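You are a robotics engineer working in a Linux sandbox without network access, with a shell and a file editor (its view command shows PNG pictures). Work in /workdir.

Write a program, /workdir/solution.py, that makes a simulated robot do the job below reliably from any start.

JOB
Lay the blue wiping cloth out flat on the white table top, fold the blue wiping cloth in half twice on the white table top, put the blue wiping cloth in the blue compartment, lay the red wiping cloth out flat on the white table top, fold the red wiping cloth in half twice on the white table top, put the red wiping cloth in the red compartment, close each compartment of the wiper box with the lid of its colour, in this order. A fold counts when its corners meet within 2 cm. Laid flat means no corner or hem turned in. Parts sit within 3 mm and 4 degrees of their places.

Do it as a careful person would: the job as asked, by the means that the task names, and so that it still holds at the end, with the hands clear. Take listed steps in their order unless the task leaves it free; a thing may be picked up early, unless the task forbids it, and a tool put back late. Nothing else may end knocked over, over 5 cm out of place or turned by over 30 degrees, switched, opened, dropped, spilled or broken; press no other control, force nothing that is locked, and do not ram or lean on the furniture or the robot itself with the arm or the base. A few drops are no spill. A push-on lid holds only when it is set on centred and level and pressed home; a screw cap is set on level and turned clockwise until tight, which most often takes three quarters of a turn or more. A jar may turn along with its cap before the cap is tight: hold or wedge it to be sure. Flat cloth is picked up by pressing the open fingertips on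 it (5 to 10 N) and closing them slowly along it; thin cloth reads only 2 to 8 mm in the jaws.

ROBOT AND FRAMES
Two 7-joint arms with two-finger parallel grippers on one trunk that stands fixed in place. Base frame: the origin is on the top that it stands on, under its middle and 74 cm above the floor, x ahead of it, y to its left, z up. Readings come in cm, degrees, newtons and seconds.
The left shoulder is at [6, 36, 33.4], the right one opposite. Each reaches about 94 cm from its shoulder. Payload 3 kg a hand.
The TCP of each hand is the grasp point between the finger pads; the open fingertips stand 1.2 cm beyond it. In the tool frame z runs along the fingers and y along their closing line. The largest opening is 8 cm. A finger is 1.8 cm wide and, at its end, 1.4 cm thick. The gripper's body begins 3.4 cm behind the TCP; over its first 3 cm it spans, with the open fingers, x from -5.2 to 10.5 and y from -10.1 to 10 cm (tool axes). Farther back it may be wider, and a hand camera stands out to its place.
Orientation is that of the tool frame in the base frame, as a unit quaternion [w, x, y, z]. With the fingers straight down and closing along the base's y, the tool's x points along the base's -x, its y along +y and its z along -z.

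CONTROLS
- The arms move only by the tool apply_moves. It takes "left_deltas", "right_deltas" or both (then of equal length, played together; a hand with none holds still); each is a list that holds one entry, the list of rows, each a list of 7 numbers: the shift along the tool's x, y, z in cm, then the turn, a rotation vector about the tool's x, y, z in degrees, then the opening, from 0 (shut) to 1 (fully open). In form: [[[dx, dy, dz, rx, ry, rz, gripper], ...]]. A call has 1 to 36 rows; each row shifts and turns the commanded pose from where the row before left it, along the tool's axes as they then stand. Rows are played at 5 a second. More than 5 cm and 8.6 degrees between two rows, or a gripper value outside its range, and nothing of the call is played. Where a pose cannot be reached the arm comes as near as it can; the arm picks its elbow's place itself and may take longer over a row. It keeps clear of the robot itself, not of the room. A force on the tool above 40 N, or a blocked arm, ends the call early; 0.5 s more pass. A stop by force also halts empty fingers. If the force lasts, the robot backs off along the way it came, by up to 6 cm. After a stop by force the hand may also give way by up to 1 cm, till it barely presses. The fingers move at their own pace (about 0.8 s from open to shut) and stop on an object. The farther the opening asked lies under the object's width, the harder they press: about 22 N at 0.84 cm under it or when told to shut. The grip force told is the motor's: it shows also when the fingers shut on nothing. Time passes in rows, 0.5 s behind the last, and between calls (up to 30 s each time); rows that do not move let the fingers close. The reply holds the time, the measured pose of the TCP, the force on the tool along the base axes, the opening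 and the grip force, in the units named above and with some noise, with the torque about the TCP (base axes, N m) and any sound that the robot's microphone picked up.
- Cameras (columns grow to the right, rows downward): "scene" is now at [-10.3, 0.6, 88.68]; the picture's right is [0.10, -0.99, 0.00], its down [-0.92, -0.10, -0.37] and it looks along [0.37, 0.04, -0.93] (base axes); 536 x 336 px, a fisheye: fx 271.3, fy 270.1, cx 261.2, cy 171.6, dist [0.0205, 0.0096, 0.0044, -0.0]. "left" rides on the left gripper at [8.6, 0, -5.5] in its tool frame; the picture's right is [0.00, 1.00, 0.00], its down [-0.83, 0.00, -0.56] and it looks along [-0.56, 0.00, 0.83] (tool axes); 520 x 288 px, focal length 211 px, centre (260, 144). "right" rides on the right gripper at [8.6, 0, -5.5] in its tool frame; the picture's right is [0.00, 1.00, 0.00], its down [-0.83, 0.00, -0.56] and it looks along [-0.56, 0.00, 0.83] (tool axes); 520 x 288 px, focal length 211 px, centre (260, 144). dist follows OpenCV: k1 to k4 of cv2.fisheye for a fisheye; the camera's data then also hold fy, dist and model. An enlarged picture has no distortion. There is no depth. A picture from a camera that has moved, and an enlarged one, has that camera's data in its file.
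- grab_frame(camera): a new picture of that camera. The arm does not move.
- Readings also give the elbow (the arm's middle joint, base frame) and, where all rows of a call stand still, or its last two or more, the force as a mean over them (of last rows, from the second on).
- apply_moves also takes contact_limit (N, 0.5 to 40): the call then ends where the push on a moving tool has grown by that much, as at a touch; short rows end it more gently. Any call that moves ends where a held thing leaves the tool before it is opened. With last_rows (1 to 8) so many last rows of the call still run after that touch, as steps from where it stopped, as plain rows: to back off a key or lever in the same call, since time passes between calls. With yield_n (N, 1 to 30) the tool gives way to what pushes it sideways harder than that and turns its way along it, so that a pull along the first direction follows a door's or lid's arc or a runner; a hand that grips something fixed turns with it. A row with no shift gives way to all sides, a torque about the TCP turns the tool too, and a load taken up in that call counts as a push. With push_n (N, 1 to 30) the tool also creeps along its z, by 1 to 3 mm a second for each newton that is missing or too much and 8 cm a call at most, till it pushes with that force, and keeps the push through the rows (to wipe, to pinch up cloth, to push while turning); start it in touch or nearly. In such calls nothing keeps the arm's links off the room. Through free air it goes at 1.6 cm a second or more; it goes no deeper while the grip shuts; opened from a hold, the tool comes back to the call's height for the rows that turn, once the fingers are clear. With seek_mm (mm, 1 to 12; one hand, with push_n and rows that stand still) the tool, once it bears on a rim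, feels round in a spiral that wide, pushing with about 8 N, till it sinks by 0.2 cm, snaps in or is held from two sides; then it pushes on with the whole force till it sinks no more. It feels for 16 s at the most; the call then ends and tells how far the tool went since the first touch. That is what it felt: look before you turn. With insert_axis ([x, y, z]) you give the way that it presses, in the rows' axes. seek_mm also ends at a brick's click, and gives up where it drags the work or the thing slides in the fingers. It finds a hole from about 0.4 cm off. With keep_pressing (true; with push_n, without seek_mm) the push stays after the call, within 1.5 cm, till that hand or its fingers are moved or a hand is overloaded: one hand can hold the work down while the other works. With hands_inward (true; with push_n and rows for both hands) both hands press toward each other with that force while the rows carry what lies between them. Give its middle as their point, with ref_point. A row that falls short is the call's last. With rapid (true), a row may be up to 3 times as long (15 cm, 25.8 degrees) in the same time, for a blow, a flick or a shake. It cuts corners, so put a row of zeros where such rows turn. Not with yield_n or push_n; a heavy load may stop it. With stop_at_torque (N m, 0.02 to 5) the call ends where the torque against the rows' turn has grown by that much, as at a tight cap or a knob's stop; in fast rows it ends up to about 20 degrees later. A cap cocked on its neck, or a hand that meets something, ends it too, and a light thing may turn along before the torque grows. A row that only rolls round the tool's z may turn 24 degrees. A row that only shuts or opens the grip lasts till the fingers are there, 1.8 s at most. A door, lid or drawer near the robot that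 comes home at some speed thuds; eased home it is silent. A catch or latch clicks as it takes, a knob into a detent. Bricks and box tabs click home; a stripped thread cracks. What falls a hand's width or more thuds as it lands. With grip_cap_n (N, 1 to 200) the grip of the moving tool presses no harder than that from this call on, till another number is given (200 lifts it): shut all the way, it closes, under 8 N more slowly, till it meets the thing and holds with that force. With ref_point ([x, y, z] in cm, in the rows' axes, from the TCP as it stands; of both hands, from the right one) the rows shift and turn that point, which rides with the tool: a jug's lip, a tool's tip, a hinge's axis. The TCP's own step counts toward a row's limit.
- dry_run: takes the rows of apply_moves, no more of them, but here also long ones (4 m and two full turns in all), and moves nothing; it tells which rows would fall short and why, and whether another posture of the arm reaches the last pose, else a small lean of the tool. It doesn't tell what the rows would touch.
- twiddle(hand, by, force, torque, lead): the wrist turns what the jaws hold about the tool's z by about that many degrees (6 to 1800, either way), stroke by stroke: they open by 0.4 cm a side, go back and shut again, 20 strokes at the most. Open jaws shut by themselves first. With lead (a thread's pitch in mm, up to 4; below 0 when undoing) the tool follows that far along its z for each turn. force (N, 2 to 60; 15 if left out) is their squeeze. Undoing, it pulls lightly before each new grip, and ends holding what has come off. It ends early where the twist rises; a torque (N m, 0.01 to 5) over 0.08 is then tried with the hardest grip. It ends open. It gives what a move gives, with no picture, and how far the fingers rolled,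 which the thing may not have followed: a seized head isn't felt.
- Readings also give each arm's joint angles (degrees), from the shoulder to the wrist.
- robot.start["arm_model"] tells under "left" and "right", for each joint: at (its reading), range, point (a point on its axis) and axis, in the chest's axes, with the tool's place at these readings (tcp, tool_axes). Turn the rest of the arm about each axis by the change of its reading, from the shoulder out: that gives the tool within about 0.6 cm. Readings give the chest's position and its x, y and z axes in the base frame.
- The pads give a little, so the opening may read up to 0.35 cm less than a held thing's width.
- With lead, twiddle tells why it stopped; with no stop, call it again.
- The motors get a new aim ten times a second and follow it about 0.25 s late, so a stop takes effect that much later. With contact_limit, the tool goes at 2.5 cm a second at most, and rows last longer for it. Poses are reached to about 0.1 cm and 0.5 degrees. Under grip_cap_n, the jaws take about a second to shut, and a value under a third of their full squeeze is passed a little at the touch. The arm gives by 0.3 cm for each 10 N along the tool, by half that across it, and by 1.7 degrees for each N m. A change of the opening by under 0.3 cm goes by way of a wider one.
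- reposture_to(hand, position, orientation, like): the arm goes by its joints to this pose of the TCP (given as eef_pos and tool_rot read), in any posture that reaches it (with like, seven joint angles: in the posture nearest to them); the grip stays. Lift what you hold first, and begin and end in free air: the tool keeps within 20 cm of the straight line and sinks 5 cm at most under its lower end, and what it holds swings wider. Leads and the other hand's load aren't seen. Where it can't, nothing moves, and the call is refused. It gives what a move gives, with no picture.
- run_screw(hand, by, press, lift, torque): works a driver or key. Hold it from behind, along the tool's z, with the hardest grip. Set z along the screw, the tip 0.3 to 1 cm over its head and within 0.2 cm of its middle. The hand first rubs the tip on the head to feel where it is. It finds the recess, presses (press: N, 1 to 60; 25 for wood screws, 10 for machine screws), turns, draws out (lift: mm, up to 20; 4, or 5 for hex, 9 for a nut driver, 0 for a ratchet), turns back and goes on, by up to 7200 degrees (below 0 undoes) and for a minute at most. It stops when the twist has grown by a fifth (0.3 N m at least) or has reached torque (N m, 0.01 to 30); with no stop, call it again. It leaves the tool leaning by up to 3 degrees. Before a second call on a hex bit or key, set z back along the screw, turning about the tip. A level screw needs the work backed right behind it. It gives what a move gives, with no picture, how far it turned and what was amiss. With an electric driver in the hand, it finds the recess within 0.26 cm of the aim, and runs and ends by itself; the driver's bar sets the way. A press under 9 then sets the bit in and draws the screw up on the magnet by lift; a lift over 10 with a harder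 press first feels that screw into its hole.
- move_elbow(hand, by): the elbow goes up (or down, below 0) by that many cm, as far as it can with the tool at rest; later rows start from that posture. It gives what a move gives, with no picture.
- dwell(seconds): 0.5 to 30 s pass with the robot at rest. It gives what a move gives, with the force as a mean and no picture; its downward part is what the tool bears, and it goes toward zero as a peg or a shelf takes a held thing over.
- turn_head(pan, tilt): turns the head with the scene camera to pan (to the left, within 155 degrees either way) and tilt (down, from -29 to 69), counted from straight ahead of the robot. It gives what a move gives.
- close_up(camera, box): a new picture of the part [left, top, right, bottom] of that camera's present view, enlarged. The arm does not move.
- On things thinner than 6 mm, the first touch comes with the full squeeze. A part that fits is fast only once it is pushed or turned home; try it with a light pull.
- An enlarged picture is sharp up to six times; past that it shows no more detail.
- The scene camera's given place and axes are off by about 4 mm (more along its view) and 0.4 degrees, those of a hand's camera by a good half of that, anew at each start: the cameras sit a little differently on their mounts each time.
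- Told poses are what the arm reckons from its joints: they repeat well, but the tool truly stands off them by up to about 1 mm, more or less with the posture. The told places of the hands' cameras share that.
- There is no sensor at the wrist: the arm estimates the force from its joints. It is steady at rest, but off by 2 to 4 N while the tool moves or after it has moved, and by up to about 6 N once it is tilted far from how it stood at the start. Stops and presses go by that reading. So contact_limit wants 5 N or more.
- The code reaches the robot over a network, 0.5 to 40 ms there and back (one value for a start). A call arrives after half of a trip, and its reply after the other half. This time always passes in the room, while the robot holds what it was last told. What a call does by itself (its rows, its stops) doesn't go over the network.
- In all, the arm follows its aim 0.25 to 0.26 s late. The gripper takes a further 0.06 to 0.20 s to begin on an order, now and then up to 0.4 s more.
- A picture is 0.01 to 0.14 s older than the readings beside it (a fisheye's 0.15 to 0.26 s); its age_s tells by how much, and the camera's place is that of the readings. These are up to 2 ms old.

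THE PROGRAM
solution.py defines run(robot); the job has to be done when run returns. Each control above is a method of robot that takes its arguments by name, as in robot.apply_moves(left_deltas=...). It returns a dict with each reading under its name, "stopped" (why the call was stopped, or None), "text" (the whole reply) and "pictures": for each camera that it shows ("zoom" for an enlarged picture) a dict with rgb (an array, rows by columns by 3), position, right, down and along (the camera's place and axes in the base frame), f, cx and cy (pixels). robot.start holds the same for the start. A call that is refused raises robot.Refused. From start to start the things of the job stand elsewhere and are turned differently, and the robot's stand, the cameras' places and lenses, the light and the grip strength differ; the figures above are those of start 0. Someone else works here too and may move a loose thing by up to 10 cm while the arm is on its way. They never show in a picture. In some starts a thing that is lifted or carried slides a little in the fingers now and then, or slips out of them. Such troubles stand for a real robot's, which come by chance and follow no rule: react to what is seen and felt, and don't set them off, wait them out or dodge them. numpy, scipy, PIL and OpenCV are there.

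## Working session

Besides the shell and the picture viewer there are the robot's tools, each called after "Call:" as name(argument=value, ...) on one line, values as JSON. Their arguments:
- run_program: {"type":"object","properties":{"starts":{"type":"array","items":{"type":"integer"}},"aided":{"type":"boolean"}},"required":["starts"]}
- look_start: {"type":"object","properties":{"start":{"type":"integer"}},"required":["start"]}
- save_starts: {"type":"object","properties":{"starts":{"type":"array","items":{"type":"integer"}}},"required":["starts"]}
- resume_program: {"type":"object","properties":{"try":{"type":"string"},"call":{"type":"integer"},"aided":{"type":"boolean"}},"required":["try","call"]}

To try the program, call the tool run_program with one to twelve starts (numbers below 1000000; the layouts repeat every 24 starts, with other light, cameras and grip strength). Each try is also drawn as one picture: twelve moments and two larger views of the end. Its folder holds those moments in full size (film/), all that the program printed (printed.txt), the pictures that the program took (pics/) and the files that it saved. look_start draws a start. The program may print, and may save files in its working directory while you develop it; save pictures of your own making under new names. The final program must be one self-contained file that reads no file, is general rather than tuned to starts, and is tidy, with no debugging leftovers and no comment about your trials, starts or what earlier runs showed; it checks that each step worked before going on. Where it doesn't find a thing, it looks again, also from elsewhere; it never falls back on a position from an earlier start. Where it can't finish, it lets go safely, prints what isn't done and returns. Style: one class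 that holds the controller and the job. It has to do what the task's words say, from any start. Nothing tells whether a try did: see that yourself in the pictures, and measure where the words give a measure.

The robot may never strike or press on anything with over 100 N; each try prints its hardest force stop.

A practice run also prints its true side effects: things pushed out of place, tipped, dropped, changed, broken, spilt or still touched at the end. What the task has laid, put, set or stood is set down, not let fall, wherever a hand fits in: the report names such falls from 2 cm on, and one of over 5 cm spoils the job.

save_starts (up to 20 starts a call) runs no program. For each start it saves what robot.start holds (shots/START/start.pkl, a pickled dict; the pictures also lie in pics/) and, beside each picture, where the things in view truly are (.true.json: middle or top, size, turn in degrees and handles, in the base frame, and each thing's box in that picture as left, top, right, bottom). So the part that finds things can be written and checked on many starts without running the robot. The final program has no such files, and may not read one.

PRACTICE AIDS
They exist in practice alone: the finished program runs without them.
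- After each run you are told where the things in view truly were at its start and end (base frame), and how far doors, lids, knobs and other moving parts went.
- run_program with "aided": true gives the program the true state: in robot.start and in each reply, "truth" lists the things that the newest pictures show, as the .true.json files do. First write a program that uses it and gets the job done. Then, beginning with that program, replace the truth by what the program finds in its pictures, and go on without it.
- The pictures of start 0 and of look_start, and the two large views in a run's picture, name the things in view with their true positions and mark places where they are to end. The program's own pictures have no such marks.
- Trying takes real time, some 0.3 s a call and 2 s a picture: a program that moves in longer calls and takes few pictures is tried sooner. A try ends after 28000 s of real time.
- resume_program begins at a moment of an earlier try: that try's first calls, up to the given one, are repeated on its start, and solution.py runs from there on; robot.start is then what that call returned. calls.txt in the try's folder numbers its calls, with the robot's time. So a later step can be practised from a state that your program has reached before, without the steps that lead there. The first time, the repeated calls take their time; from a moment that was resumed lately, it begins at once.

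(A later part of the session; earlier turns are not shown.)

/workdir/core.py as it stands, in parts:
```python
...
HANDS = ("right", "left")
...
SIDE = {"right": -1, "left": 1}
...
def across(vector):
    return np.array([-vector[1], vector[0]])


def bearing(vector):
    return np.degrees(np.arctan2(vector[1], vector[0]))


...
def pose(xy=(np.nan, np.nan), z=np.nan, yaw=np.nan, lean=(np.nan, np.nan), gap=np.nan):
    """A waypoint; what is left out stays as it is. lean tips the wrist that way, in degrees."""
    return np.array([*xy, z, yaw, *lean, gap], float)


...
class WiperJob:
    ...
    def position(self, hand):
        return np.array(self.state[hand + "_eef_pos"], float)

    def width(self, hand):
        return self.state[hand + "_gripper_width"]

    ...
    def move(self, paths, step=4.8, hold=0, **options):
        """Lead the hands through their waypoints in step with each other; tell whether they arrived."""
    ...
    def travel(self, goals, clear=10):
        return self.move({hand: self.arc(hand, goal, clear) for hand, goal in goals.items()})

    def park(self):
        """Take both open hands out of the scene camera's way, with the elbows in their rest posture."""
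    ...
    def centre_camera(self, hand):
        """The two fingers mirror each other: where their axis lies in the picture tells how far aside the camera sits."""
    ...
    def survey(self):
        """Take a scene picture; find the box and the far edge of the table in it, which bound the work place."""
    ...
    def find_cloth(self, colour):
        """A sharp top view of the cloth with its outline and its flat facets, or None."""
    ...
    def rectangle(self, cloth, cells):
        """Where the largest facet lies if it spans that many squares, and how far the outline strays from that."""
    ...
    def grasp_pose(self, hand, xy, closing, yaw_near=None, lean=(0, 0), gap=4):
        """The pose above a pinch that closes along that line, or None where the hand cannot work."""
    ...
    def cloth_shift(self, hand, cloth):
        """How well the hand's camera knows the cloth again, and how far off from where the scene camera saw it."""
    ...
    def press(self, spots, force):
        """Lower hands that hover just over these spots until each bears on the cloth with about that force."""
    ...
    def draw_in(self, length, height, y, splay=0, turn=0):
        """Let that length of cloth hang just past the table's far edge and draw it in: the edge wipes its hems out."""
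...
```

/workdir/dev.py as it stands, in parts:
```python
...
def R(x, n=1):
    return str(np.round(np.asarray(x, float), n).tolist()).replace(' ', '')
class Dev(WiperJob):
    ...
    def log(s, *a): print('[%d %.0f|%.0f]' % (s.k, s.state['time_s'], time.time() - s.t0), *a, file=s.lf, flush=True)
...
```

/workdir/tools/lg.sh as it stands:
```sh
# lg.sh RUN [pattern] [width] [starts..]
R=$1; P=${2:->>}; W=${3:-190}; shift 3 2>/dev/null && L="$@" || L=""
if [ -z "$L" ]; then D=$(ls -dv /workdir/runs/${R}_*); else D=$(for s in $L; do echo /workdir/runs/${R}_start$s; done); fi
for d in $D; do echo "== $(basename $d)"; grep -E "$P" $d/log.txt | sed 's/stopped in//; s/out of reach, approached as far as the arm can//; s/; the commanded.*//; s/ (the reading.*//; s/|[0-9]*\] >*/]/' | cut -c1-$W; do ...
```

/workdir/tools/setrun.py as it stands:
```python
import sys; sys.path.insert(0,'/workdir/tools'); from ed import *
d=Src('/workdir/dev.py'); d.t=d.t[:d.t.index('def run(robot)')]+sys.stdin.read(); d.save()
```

View /workdir/view/a.png

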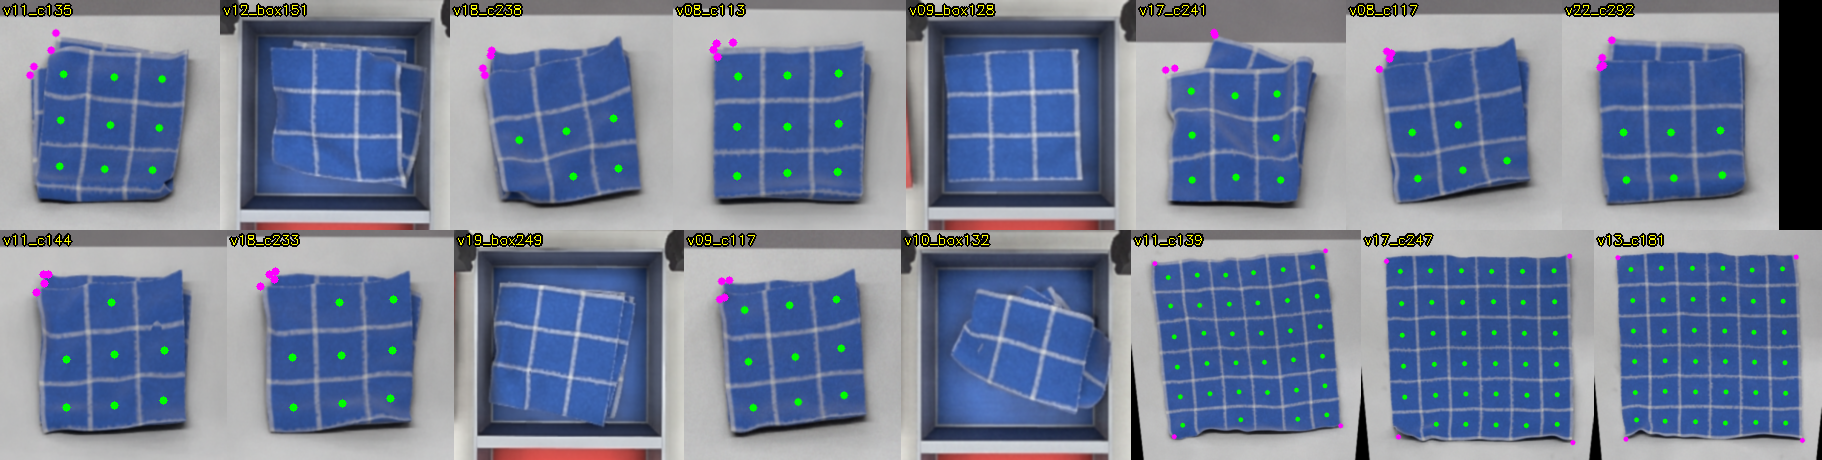

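```bash
cd /workdir && grep -h "fold2" runs/040_start{3,7,21}/log.txt | cut -c1-40; grep -h "pinch True l" runs/040_start{21,3,18,0}/log.txt | grep -E ',(8|9|10)[0-9]\]'; bash tools/lg.sh 040 '^\[(12[5-7]) ' 100 9;  bash tools/lg.sh 040 '^\[(7[34]) ' 100 7; cat > tools/exp_f2.py <<'EOF'
def run(robot):
    P = dict(gap=5.6, reach=6.1, F=10, rows=8, splay=16, off=0, seed=0, seed_to=0, wait=True); P.update(PARAMS)
    s = Dev(robot); s.park(); s.survey(); col = P.get('col', 'blue'); c = s.find_cloth(col); q = s.rectangle(c, (6, 3))
    for h in HANDS: s.centre_camera(h)
    crease = q.axes[1] * np.sign(q.axes[1][1]); L = across(crease)
    C0 = lambda: np.array(s.truth[col + ' wiping cloth']['own_corners'])
    order = np.argsort(C0()[:, :2] @ L); C = lambda: C0()[order]
    c0 = C(); splay = P['splay']
    g = {h: s.grasp_pose(h, q.middle + P['reach'] * SIDE[h] * crease + P['off'] * L, L, bearing(crease) - 90 - 90 * SIDE[h], splay * SIDE[h] * crease, P['seed'] or P['gap']) for h in HANDS}
    s.travel(g); sh = {h: s.cloth_shift(h, c)[1] for h in HANDS}; m = np.mean(list(sh.values()), 0)
    sp = {h: g[h][:2] + m + (sh[h] - m) @ L * L for h in HANDS}
    s.move({h: [pose(sp[h], 5), pose(z=2.4)] for h in HANDS}, step=3, hold=1)
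    sp = {h: 2 * sp[h] - s.position(h)[:2] for h in HANDS}
    def rep(n): s.log('>>', n, s.width('right'), s.width('left'), 'drawn', R((C() - c0)[:, :2] @ L), 'side', R((C() - c0)[:, :2] @ crease))
    if P['seed']:
        s.press(sp, P['F']); s.move({h: [pose(z=s.aim[h][2] + .03, gap=P['seed_to'])] for h in HANDS}, step=0.2); rep('seed')
        s.move({h: [pose(z=2.3), pose(z=2.4, gap=P['gap'])] for h in HANDS}, hold=2); rep('open')
    s.press(sp, P['F']); s.log('>> aim', *[R([(s.position(h)[:2] - c0[:, :2].mean(0)) @ L, s.position(h)[2], s.state[h + '_wrist_force'][2]], 2) for h in HANDS])
    s.move({h: [pose(z=s.aim[h][2] + (0 if P['wait'] else 0.005 * i), gap=v) for i, v in enumerate(np.linspace(P['gap'], 0, P['rows'] + 1)[1:], 1)] for h in HANDS}); rep('closed')
    s.move({h: [pose(z=3.1)] for h in HANDS})
    s.draw_in(13, 3, s.lane, splay); X = C(); X[:, :2] -= X[:, :2].mean(0)
    s.log('>> end xy %.1f' % np.linalg.norm(X[:, None, :2] - X[:, :2], axis=2).max(), R(X))
EOF
sed "s/PARAMS/dict(seed=3)/" tools/exp_f2.py | python3 tools/setrun.py
```

```text
[97 204|643] >> fold2 5.6
[250 523|1587] >> fold2 4.8
[101 211|685] >> fold2 5.2
[276 577|1838] >> fold2 5.6
[100 211|619] >> fold2 5.2
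[146 287|863] >> pinch True l [43,-2,86] w0.22
== 040_start9
[125 270]app r [38.57,-20.58,1.36] F [1.0,-2.0,6.0] w 3.99 q [17,20,2,158,-27,2,-43]
[125 270]app l [39.09,5.7,1.36] F [-2.0,1.0,11.0] w 3.95 q [22,27,14,142,-30,13,-26]
[126 271]app r [38.57,-20.57,1.38] F [-1.0,1.0,3.0] w 3.99 q [16,20,2,158,-27,2,-43]
[126 271]app l [39.11,5.69,1.37] F [-2.0,0.0,9.0] w 3.95 q [22,27,14,142,-30,13,-26]
[127 272]app r [38.61,-20.57,1.36] F [2.0,-2.0,4.0] w 3.99 q [17,20,2,158,-27,2,-43]
[127 272]app l [39.09,5.66,1.42] F [-0.0,-1.0,-1.0] w 3.95 q [22,27,14,142,-30,13,-26]
[127 272] STOP  row 1 (right hand): the force on the tool passed its limit at 40 N
== 040_start7
[73 148]app r [32.39,-16.71,1.51] F [2.0,-0.0,3.0] w 3.99 q [-104,-27,140,167,-30,-20,72]
[73 148]app l [52.53,-17.55,1.47] F [2.0,-0.0,8.0] w 3.95 q [27,64,29,73,-21,59,-126]
[74 150]app r [32.49,-16.53,1.52] F [0.0,1.0,-1.0] w 1.71 q [-105,-27,141,167,-30,-20,72]
[74 150]app l [52.53,-17.61,1.52] F [0.0,0.0,1.0] w 1.67 q [27,64,29,72,-21,60,-126]
[74 150] STOP  row 3 (right hand): the force on the tool passed its limit at 40 N
```

Call:
resume_program(try="040_start3", call=97, aided=true)

```text
start 3: the program ran to its end; ended at 236 s after 21 calls; force stops 0; side effects: wiper blue is still touched; picture: runs/041_start3/film.png
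truly, at the start (base frame, cm): blue wiping cloth middle [48.5, -15.3, 1.8], its own corners [[47.1, -16.9, 0.1], [41.3, -9.3, 3.0], [44.9, -18.1, 5.2], [58.4, -21.1, 0.1]], 25% lying open; white table top top [19.5, 11.0, 0.0], turned 90.0 degrees; blue compartment top [48.3, 39.0, 0.4], turned 90.0 degrees; red wiping cloth middle [22.5, -16.7, 1.5], its own corners [[23.2, -27.4, 0.1], [26.2, -18.1, 0.1], [31.3, -6.5, 0.1], [14.7, -11.4, 0.1]], 32% lying open; red compartment top [28.7, 39.0, 0.4], turned 90.0 degrees; blue lid middle [14.7, 65.6, 1.8], turned 129.0 degrees; red lid middle [48.7, 61.6, 1.8], turned 94.0 degrees
truly, at the end (base frame, cm): blue wiping cloth middle [49.5, -3.4, 0.4], its own corners [[57.7, 2.1, 0.7], [55.5, 3.6, 1.3], [54.7, 5.4, 0.1], [57.5, 3.0, 0.1]], 29% lying open; white table top top [19.5, 11.0, 0.0], turned 90.0 degrees; blue compartment top [48.3, 39.0, 0.4], turned 90.0 degrees; red wiping cloth middle [47.6, -47.1, 2.2], its own corners [[45.8, -52.2, 0.1], [52.6, -44.9, 0.1], [56.3, -51.2, 0.5], [48.3, -45.9, 0.2]], 19% lying open; red compartment top [28.7, 39.0, 0.4], turned 90.0 degrees; blue lid middle [14.7, 65.6, 1.8], turned 129.0 degrees; red lid middle [48.7, 61.6, 1.8], turned 94.0 degrees; wiper box middle [38.5, 39.0, 2.5], turned 90.0 degrees
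```

```bash
cd /workdir; bash tools/lg.sh 041 '>>' 130 | tail -n +2
```

```text
[4 206] see v01 area 409 [18] (6, 3) lack 1.0 exc 0.6 open 0.51 top 0.8 pair 0.4 all 29.8 [[55.9,-9.6,0.5],[55.9,-9.4,0.7],[36.1,1
[13 218] seed 0.0 0.24 drawn [0.9,1.3,-0.8,-1.8] side [0.2,0.5,0.9,1.6]
[14 220] open 5.64 5.58 drawn [0.7,1.3,-0.4,-1.6] side [0.4,0.8,0.9,1.7]
[16 222] aim [0.01,1.58,6.5] [-0.08,1.64,9.7]
[17 226] closed 0.39 0.39 drawn [2.5,3.4,-2.4,-5.2] side [-0.1,0.5,0.9,2.4]
[21 236] end xy 4.5 [[1.4,-1.4,0.7],[-0.8,0.1,1.3],[1.2,-0.5,0.1],[-1.6,1.9,0.1]]
```

```bash
cd /workdir && wc -l core.py dev.py && ls tools && sed -n 1,330p core.py
```

```text
  888 core.py
  109 dev.py
  997 total
ed.py
exp_f2.py
exp_pad.py
exp_page.py
f2stat.py
flatstat.py
kin.py
last.sh
lg.sh
m.py
off.py
ov.py
overview.py
pg.sh
rect.py
rl.py
setrun.py
sm.py
"""Flatten, fold and stow two wiping cloths, then close the wiper box with its two lids."""
from itertools import chain, product
from types import SimpleNamespace

import cv2
import numpy as np
from scipy.spatial.transform import Rotation

HANDS = ("right", "left")
COLOURS = ("blue", "red")
SIDE = {"right": -1, "left": 1}
SHOULDER = {"right": np.array([6.0, -36.0]), "left": np.array([6.0, 36.0])}
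PARK = {"right": (53, -44), "left": (47, 62)}
REST_POSTURE = [-15, 10, 0, 135, 0, 35, -105]
AHEAD, LEFT = np.eye(2)
CLOTH, CELL = 30.0, 5.0         # side of a cloth and of one square of its check, cm
OPENING, RIM, PITCH = 18.4, 5.0, 19.6       # a compartment: inner side, wall height, distance to the other one
LID, LID_TOP, PLUG = 19.0, 0.95, 0.7        # a lid: side, height of its plate, depth of the plug under it
TOUCH = 1.4                     # height of the TCP when the fingertips meet one layer of cloth
GIVE = 0.03                     # how far an arm gives along its tool, cm for each newton
EMPTY = 0.08                    # shut jaws that read less than this hold nothing
# The way of the fingertips that lays a hanging cloth out: distance before the end, and height.
LAY = ((31, 29), (26, 26.5), (20, 21.3), (13, 14.8), (7.5, 8.8), (3.7, 3.6), (2, 1.1), (0, 1.1))
# The way of the TCP that lays a folded cloth into a compartment: distance past its middle, and height.
STOW_LAY = ((-25, 5), (-18, 5), (-11.5, 10.5), (-7, 10.5), (-1, 8.5), (6, 5.8), (5.2, 3.2))


def unit(vector):
    return np.asarray(vector, float) / (np.linalg.norm(vector) + 1e-9)


def across(vector):
    return np.array([-vector[1], vector[0]])


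def bearing(vector):
    return np.degrees(np.arctan2(vector[1], vector[0]))


def heading(degrees):
    return np.array([np.cos(np.radians(degrees)), np.sin(np.radians(degrees))])


def nearest_turn(angle, to, period):
    return (angle - to + period / 2) % period - period / 2 + to


def disc(size):
    return cv2.getStructuringElement(cv2.MORPH_ELLIPSE, (int(size) | 1, int(size) | 1))


def pose(xy=(np.nan, np.nan), z=np.nan, yaw=np.nan, lean=(np.nan, np.nan), gap=np.nan):
    """A waypoint; what is left out stays as it is. lean tips the wrist that way, in degrees."""
    return np.array([*xy, z, yaw, *lean, gap], float)


def attitude(waypoint):
    """The tool's orientation at a waypoint: fingers down, turned by yaw, then leant."""
    return (Rotation.from_rotvec([-waypoint[5], waypoint[4], 0], degrees=True)
            * Rotation.from_euler("z", waypoint[3], degrees=True) * Rotation.from_quat([0, 1, 0, 0]))


class WiperJob:
    """The controller of the robot and the job that it does."""

    def __init__(self, robot):
        self.robot = robot
        self.state = dict(robot.start)
        self.aim = {hand: pose(yaw=0, gap=8) for hand in HANDS}
        for hand in HANDS:
            self.adopt_pose(hand)
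        self.scene = None                   # the newest picture of the scene camera
        self.scene_shift = np.zeros(2)      # error of the scene camera on the table, from the hand cameras
        self.hand_errors = {hand: np.zeros(3) for hand in HANDS}    # of each hand's camera, along its own axes
        self.seats = {}                     # where each compartment was last seen
        self.table_end = None               # x of the far edge of the table
        self.held_edge = np.zeros(2)        # the way that the edge last held points, as the cloth was laid down
        self.chance = np.random.default_rng(0)      # varies the choice among pinches that are about as good

    @property
    def box_side(self):
        """y of the box wall that faces the cloths."""
        return min(seat.middle[1] for seat in self.seats.values()) - PITCH / 2

    @property
    def lane(self):
        """y of the middle of the place where cloths are worked."""
        return self.box_side - 31

    # ------------------------------------------------------------------ motion

    def call(self, control, **arguments):
        reply = getattr(self.robot, control)(**arguments)
        self.state.update(reply)
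        return reply

    def position(self, hand):
        return np.array(self.state[hand + "_eef_pos"], float)

    def width(self, hand):
        return self.state[hand + "_gripper_width"]

    def adopt_pose(self, hand):
        """Take the measured pose as the one that the next rows start from."""
        turn = Rotation.from_quat(np.roll(self.state[hand + "_tool_rot"], -1))
        up = turn.apply([0, 0, -1])
        lean = unit(up[:2]) * np.degrees(np.arccos(min(1.0, up[2])))
        upright = Rotation.from_rotvec([lean[1], -lean[0], 0], degrees=True) * turn
        yaw = nearest_turn(bearing(upright.apply([-1, 0, 0])), self.aim[hand][3], 360)
        place = self.position(hand)
        self.aim[hand] = pose(place[:2], place[2], yaw, lean, self.aim[hand][6])

    def move(self, paths, step=4.8, hold=0, **options):
        """Lead the hands through their waypoints in step with each other; tell whether they arrived."""
        tracks = {hand: [self.aim[hand]] for hand in paths}
        for index in range(max(map(len, paths.values()))):
            goals, count = {}, 1
            for hand, path in paths.items():
                last, goal = tracks[hand][-1], path[min(index, len(path) - 1)]
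                goals[hand] = np.where(np.isnan(goal), last, goal)
                change = goals[hand] - last
                count = max(count, np.linalg.norm(change[:3]) / step, np.linalg.norm(change[3:6]) / 7.5,
                            -change[6] / (2.5 * step))
            for hand, track in tracks.items():
                track.extend(np.linspace(track[-1], goals[hand], int(np.ceil(count)) + 1)[1:])
        tracks = {hand: np.array(track + track[-1:] * hold) for hand, track in tracks.items()}
        while True:
            done, stopped = self.play({hand: track[:37] for hand, track in tracks.items()}, options)
            tracks = {hand: track[done:] for hand, track in tracks.items()}
            if stopped and "left the tool" in stopped and self.holding(paths):
                return self.move(tracks, step, **options)       # only a spare pleat has slid out of the jaws
            if stopped or all(len(track) == 1 for track in tracks.values()):
                return not stopped

    def play(self, tracks, options):
        """Play one call's worth of poses; give the number of rows done, and the reason if they ended short."""
        rows = {hand + "_deltas": [[[*attitude(a).inv().apply(b[:3] - a[:3]).tolist(),
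                                     *(attitude(a).inv() * attitude(b)).as_rotvec(degrees=True).tolist(),
                                     float(np.clip(b[6] / 8, 0, 1))] for a, b in zip(track, track[1:])]]
                for hand, track in tracks.items()}
        stopped = self.call("apply_moves", **rows, **options)["stopped"]
        errors = {hand: np.linalg.norm(track[:, :3] - self.position(hand), axis=1) for hand, track in tracks.items()}
        error = np.max(list(errors.values()), 0)
        done = 1 + int(np.argmin(error[1:])) if stopped else len(error) - 1
        for hand, track in tracks.items():
            self.aim[hand] = track[done]
            if stopped or errors[hand][-1] > 1.5:
                self.adopt_pose(hand)
        return done, stopped or ("fell short" if error[-1] > 1.5 else None)

    @staticmethod
    def easy_lean(hand, xy):
        """Near its own shoulder an arm reaches the table only with the wrist leant outward."""
        outward = xy - SHOULDER[hand]
        return unit(outward) * np.clip(2.5 * (33 - np.linalg.norm(outward)), 0, 38)

    def arc(self, hand, goal, clear):
        """Waypoints that lift a hand to a clear height and swing it round its shoulder to the goal."""
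        start = self.aim[hand].copy()
        start[2] = max(start[2], clear)
        goal = np.where(np.isnan(goal), start, goal)
        first, last = start[:2] - SHOULDER[hand], goal[:2] - SHOULDER[hand]
        shares = np.linspace(0, 1, 2 + int(abs(bearing(last) - bearing(first)) // 25))
        path = [start + share * (goal - start) for share in shares]
        for share, point in zip(shares, path):
            reach = np.interp(share, [0, 1], [np.linalg.norm(first), np.linalg.norm(last)])
            point[:2] = SHOULDER[hand] + reach * heading(np.interp(share, [0, 1], [bearing(first), bearing(last)]))
        return path

    def travel(self, goals, clear=10):
        return self.move({hand: self.arc(hand, goal, clear) for hand, goal in goals.items()})

    def park(self):
        """Take both open hands out of the scene camera's way, with the elbows in their rest posture."""
        self.let_go()
        goals = {hand: pose(PARK[hand], 17, -90 * SIDE[hand], (0, 0), 4) for hand in HANDS}
        away = {hand: goal for hand, goal in goals.items() if np.abs(self.aim[hand] - goal).max() > 1}
        if away:
            self.travel(away)
        for hand, goal in goals.items():
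            astray = np.linalg.norm(self.position(hand) - goal[:3]) > 2
            if astray or abs(self.state[hand + "_joint angles"][2]) > 20:
                try:
                    self.call("reposture_to", hand=hand, position=goal[:3].tolist(),
                              orientation=np.roll(attitude(goal).as_quat(), 1).tolist(), like=REST_POSTURE)
                    self.aim[hand] = goal
                    self.adopt_pose(hand)
                except self.robot.Refused:
                    self.travel({hand: goal}, clear=20)

    # ------------------------------------------------------------------ pictures

    @staticmethod
    def project(camera, points):
        rays = np.asarray(points, float) - camera["position"]
        x, y, z = rays @ camera["right"], rays @ camera["down"], rays @ camera["along"]
        if camera.get("model") == "fisheye":
            radius = np.hypot(x, y) + 1e-9
            angle = np.arctan2(radius, z)
            scale = angle * np.polyval([*camera["dist"][::-1], 1], angle ** 2) / radius
        else:
            scale = 1 / np.maximum(z, 1e-3)
        return np.stack([camera["cx"] + camera["f"] * x * scale,
                         camera["cy"] + camera.get("fy", camera["f"]) * y * scale], -1)

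    def picture(self, name):
        camera = dict(self.call("grab_frame", camera=name)["pictures"][name])
        axes = [camera[key] for key in ("right", "down", "along")]
        camera["position"] = camera["position"] + self.hand_errors.get(name, np.zeros(3)) @ axes
        return camera

    def centre_camera(self, hand):
        """The two fingers mirror each other: where their axis lies in the picture tells how far aside the camera sits."""
        camera = self.picture(hand)
        column, row = self.project(camera, self.position(hand))
        band = camera["rgb"][int(row) - 12:int(row) + 25].astype(np.float32).mean(2)
        edges = np.abs(cv2.Sobel(np.log(band + 10), -1, 1, 0))
        match = cv2.matchTemplate(edges[:, 110:-110], cv2.flip(edges[:, 140:-140], 1), cv2.TM_CCOEFF_NORMED)
        axis = (edges.shape[1] - 1 + match.argmax() - 30) / 2
        depth = (self.position(hand) - camera["position"]) @ camera["along"]
        self.hand_errors[hand][0] += (column - axis) * depth / camera["f"]

    def top_view(self, camera, low, high, scale, height=0.2, shift=(0, 0)):
        """The picture drawn onto a level plane; columns run along x and rows along y, scale a cm."""
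        x, y = np.meshgrid(*(np.arange(low[k], high[k], 1 / scale) - shift[k] for k in (0, 1)))
        pixels = self.project(camera, np.stack([x, y, np.full_like(x, height)], -1)).astype(np.float32)
        image = cv2.remap(np.ascontiguousarray(camera["rgb"]), pixels, None, cv2.INTER_LINEAR)
        image = cv2.GaussianBlur(image.astype(np.float32), (0, 0), 0.07 * scale)
        bright = image.max(2)
        table = (bright - image.min(2) < 0.25 * bright) & (bright > 30)
        white = np.median(image[table & (bright >= np.median(bright[table]))], 0) if table.any() else 160
        return SimpleNamespace(image=image / white, low=np.asarray(low, float), scale=scale, height=height)

    @staticmethod
    def tint(view, colour):
        """How blue or how red each pixel is, whatever its brightness."""
        red, green, blue = np.moveaxis(view.image, 2, 0)
        strong, weak = (blue, red) if colour == "blue" else (red, np.maximum(green, blue))
        return (strong - weak) / (strong + weak + 0.1)

    def painted(self, view, colour, least):
        """Where a view has at least that much of the colour, with lettering and thin lines closed over."""
        mask = (self.tint(view, colour) > least).astype(np.uint8)
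        mask = cv2.morphologyEx(mask, cv2.MORPH_CLOSE, disc(1.1 * view.scale))
        return cv2.morphologyEx(mask, cv2.MORPH_OPEN, disc(1.5 * view.scale))

    @staticmethod
    def sample(view, layer, points):
        """A layer of a view at these points of the table; zero outside of the view."""
        x, y = np.moveaxis(np.round((points - view.low) * view.scale).astype(int), -1, 0)
        inside = (x >= 0) & (y >= 0) & (x < layer.shape[1]) & (y < layer.shape[0])
        return layer[y * inside, x * inside] * inside

    @staticmethod
    def outlines(view, mask, least):
        """The outlines, in cm, of the patches of a mask that cover at least that area; largest first."""
        contours = cv2.findContours(mask.astype(np.uint8), cv2.RETR_EXTERNAL, cv2.CHAIN_APPROX_NONE)[0]
        outlines = [(contour[:, 0] / view.scale + view.low).astype(np.float32) for contour in contours]
        return sorted((line for line in outlines if cv2.contourArea(line) >= least), key=cv2.contourArea, reverse=True)

    def survey(self):
        """Take a scene picture; find the box and the far edge of the table in it, which bound the work place."""
        self.scene = self.picture("scene")
        view = self.top_view(self.scene, (5, 10), (70, 80), 3, 0.4, self.scene_shift)
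        blues, reds = ([np.percentile(line, 90, axis=0) - OPENING / 2 + 0.2
                        for line in self.outlines(view, self.painted(view, colour, 0.3), 120)] for colour in COLOURS)
        pairs = [pair for pair in product(blues, reds) if np.linalg.norm(pair[0] - pair[1] - PITCH * AHEAD) < 5]
        if not pairs:
            return False
        if not self.seats or all(np.linalg.norm(self.seats[colour].middle - middle) > 2.5
                                 for colour, middle in zip(COLOURS, pairs[0])):
            self.seats = {colour: SimpleNamespace(middle=middle, angle=0.0) for colour, middle in zip(COLOURS, pairs[0])}
        if self.table_end is None:
            view = self.top_view(self.scene, (50, self.lane - 20), (75, self.lane + 25), 4, height=0)
            bright = np.median(view.image.mean(2), 0)
            self.table_end = 50 + (np.argmax(bright[:-4] - bright[4:]) + 2) / 4
        return True

    # ------------------------------------------------------------------ seeing cloth

    def mark_cloth(self, view, colour):
        """Add to a view where the cloth is, and where it is without the white lines of its check."""
        tint = self.tint(view, colour)
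        view.mask = cv2.morphologyEx((tint > 0.2).astype(np.uint8), cv2.MORPH_CLOSE, disc(1.1 * view.scale))
        plain = (tint > 0.2) & (tint > 0.72 * cv2.morphologyEx(tint, cv2.MORPH_CLOSE, disc(1.3 * view.scale)))
        view.plain = cv2.morphologyEx(plain.astype(np.uint8), cv2.MORPH_OPEN, disc(0.7 * view.scale))
        return view

    def rough_outline(self, colour):
        view = self.top_view(self.scene, (5, -60), (self.table_end + 5, self.box_side - 0.5), 3, shift=self.scene_shift)
        outlines = self.outlines(view, self.mark_cloth(view, colour).mask, 40)
        return outlines[0] if outlines else None

    def find_cloth(self, colour):
        """A sharp top view of the cloth with its outline and its flat facets, or None."""
        for pan in (None, -35, 25, 0):
            if pan is not None:
                self.call("turn_head", pan=pan, tilt=58)
            self.survey()
            outline = self.rough_outline(colour)
            if outline is None:
                continue
            low, high = outline.min(0) - 4, outline.max(0) + 4
            pixels = self.project(self.scene, np.c_[outline - self.scene_shift, np.zeros(len(outline))])
            size = np.array(self.scene["rgb"].shape[1::-1])
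            half = min(np.ptp(pixels, axis=0).max() / 2 + 10, size[1] / 2)
            middle = np.clip((pixels.min(0) + pixels.max(0)) / 2, half, size - half)
            box = [int(value) for value in (*(middle - half), *(middle + half))]
            zoom = self.call("close_up", camera="scene", box=box)["pictures"]["zoom"]
            height = np.interp(cv2.contourArea(outline), [230, 430, 800], [1.0, 0.5, 0.2])
            cloth = self.read_cloth(self.top_view(zoom, low, high, 10, height, self.scene_shift), colour)
            if cloth:
                return cloth
        return None

    def read_cloth(self, view, colour):
        outlines = self.outlines(view, self.mark_cloth(view, colour).mask, 40)
        if not outlines:
            return None
        moments = cv2.moments(outlines[0])
        view.colour, view.outline, view.area = colour, outlines[0], moments["m00"]
        view.middle = np.array([moments["m10"], moments["m01"]]) / moments["m00"]
        view.facets = self.facets(view)
        return view

    def facets(self, view):
        """The flat pieces of a cloth, largest first: whole squares of the check that share one lattice."""
        squares = []
        for outline in self.outlines(view, view.plain, 12):
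            middle, sides, angle = cv2.minAreaRect(outline)
```

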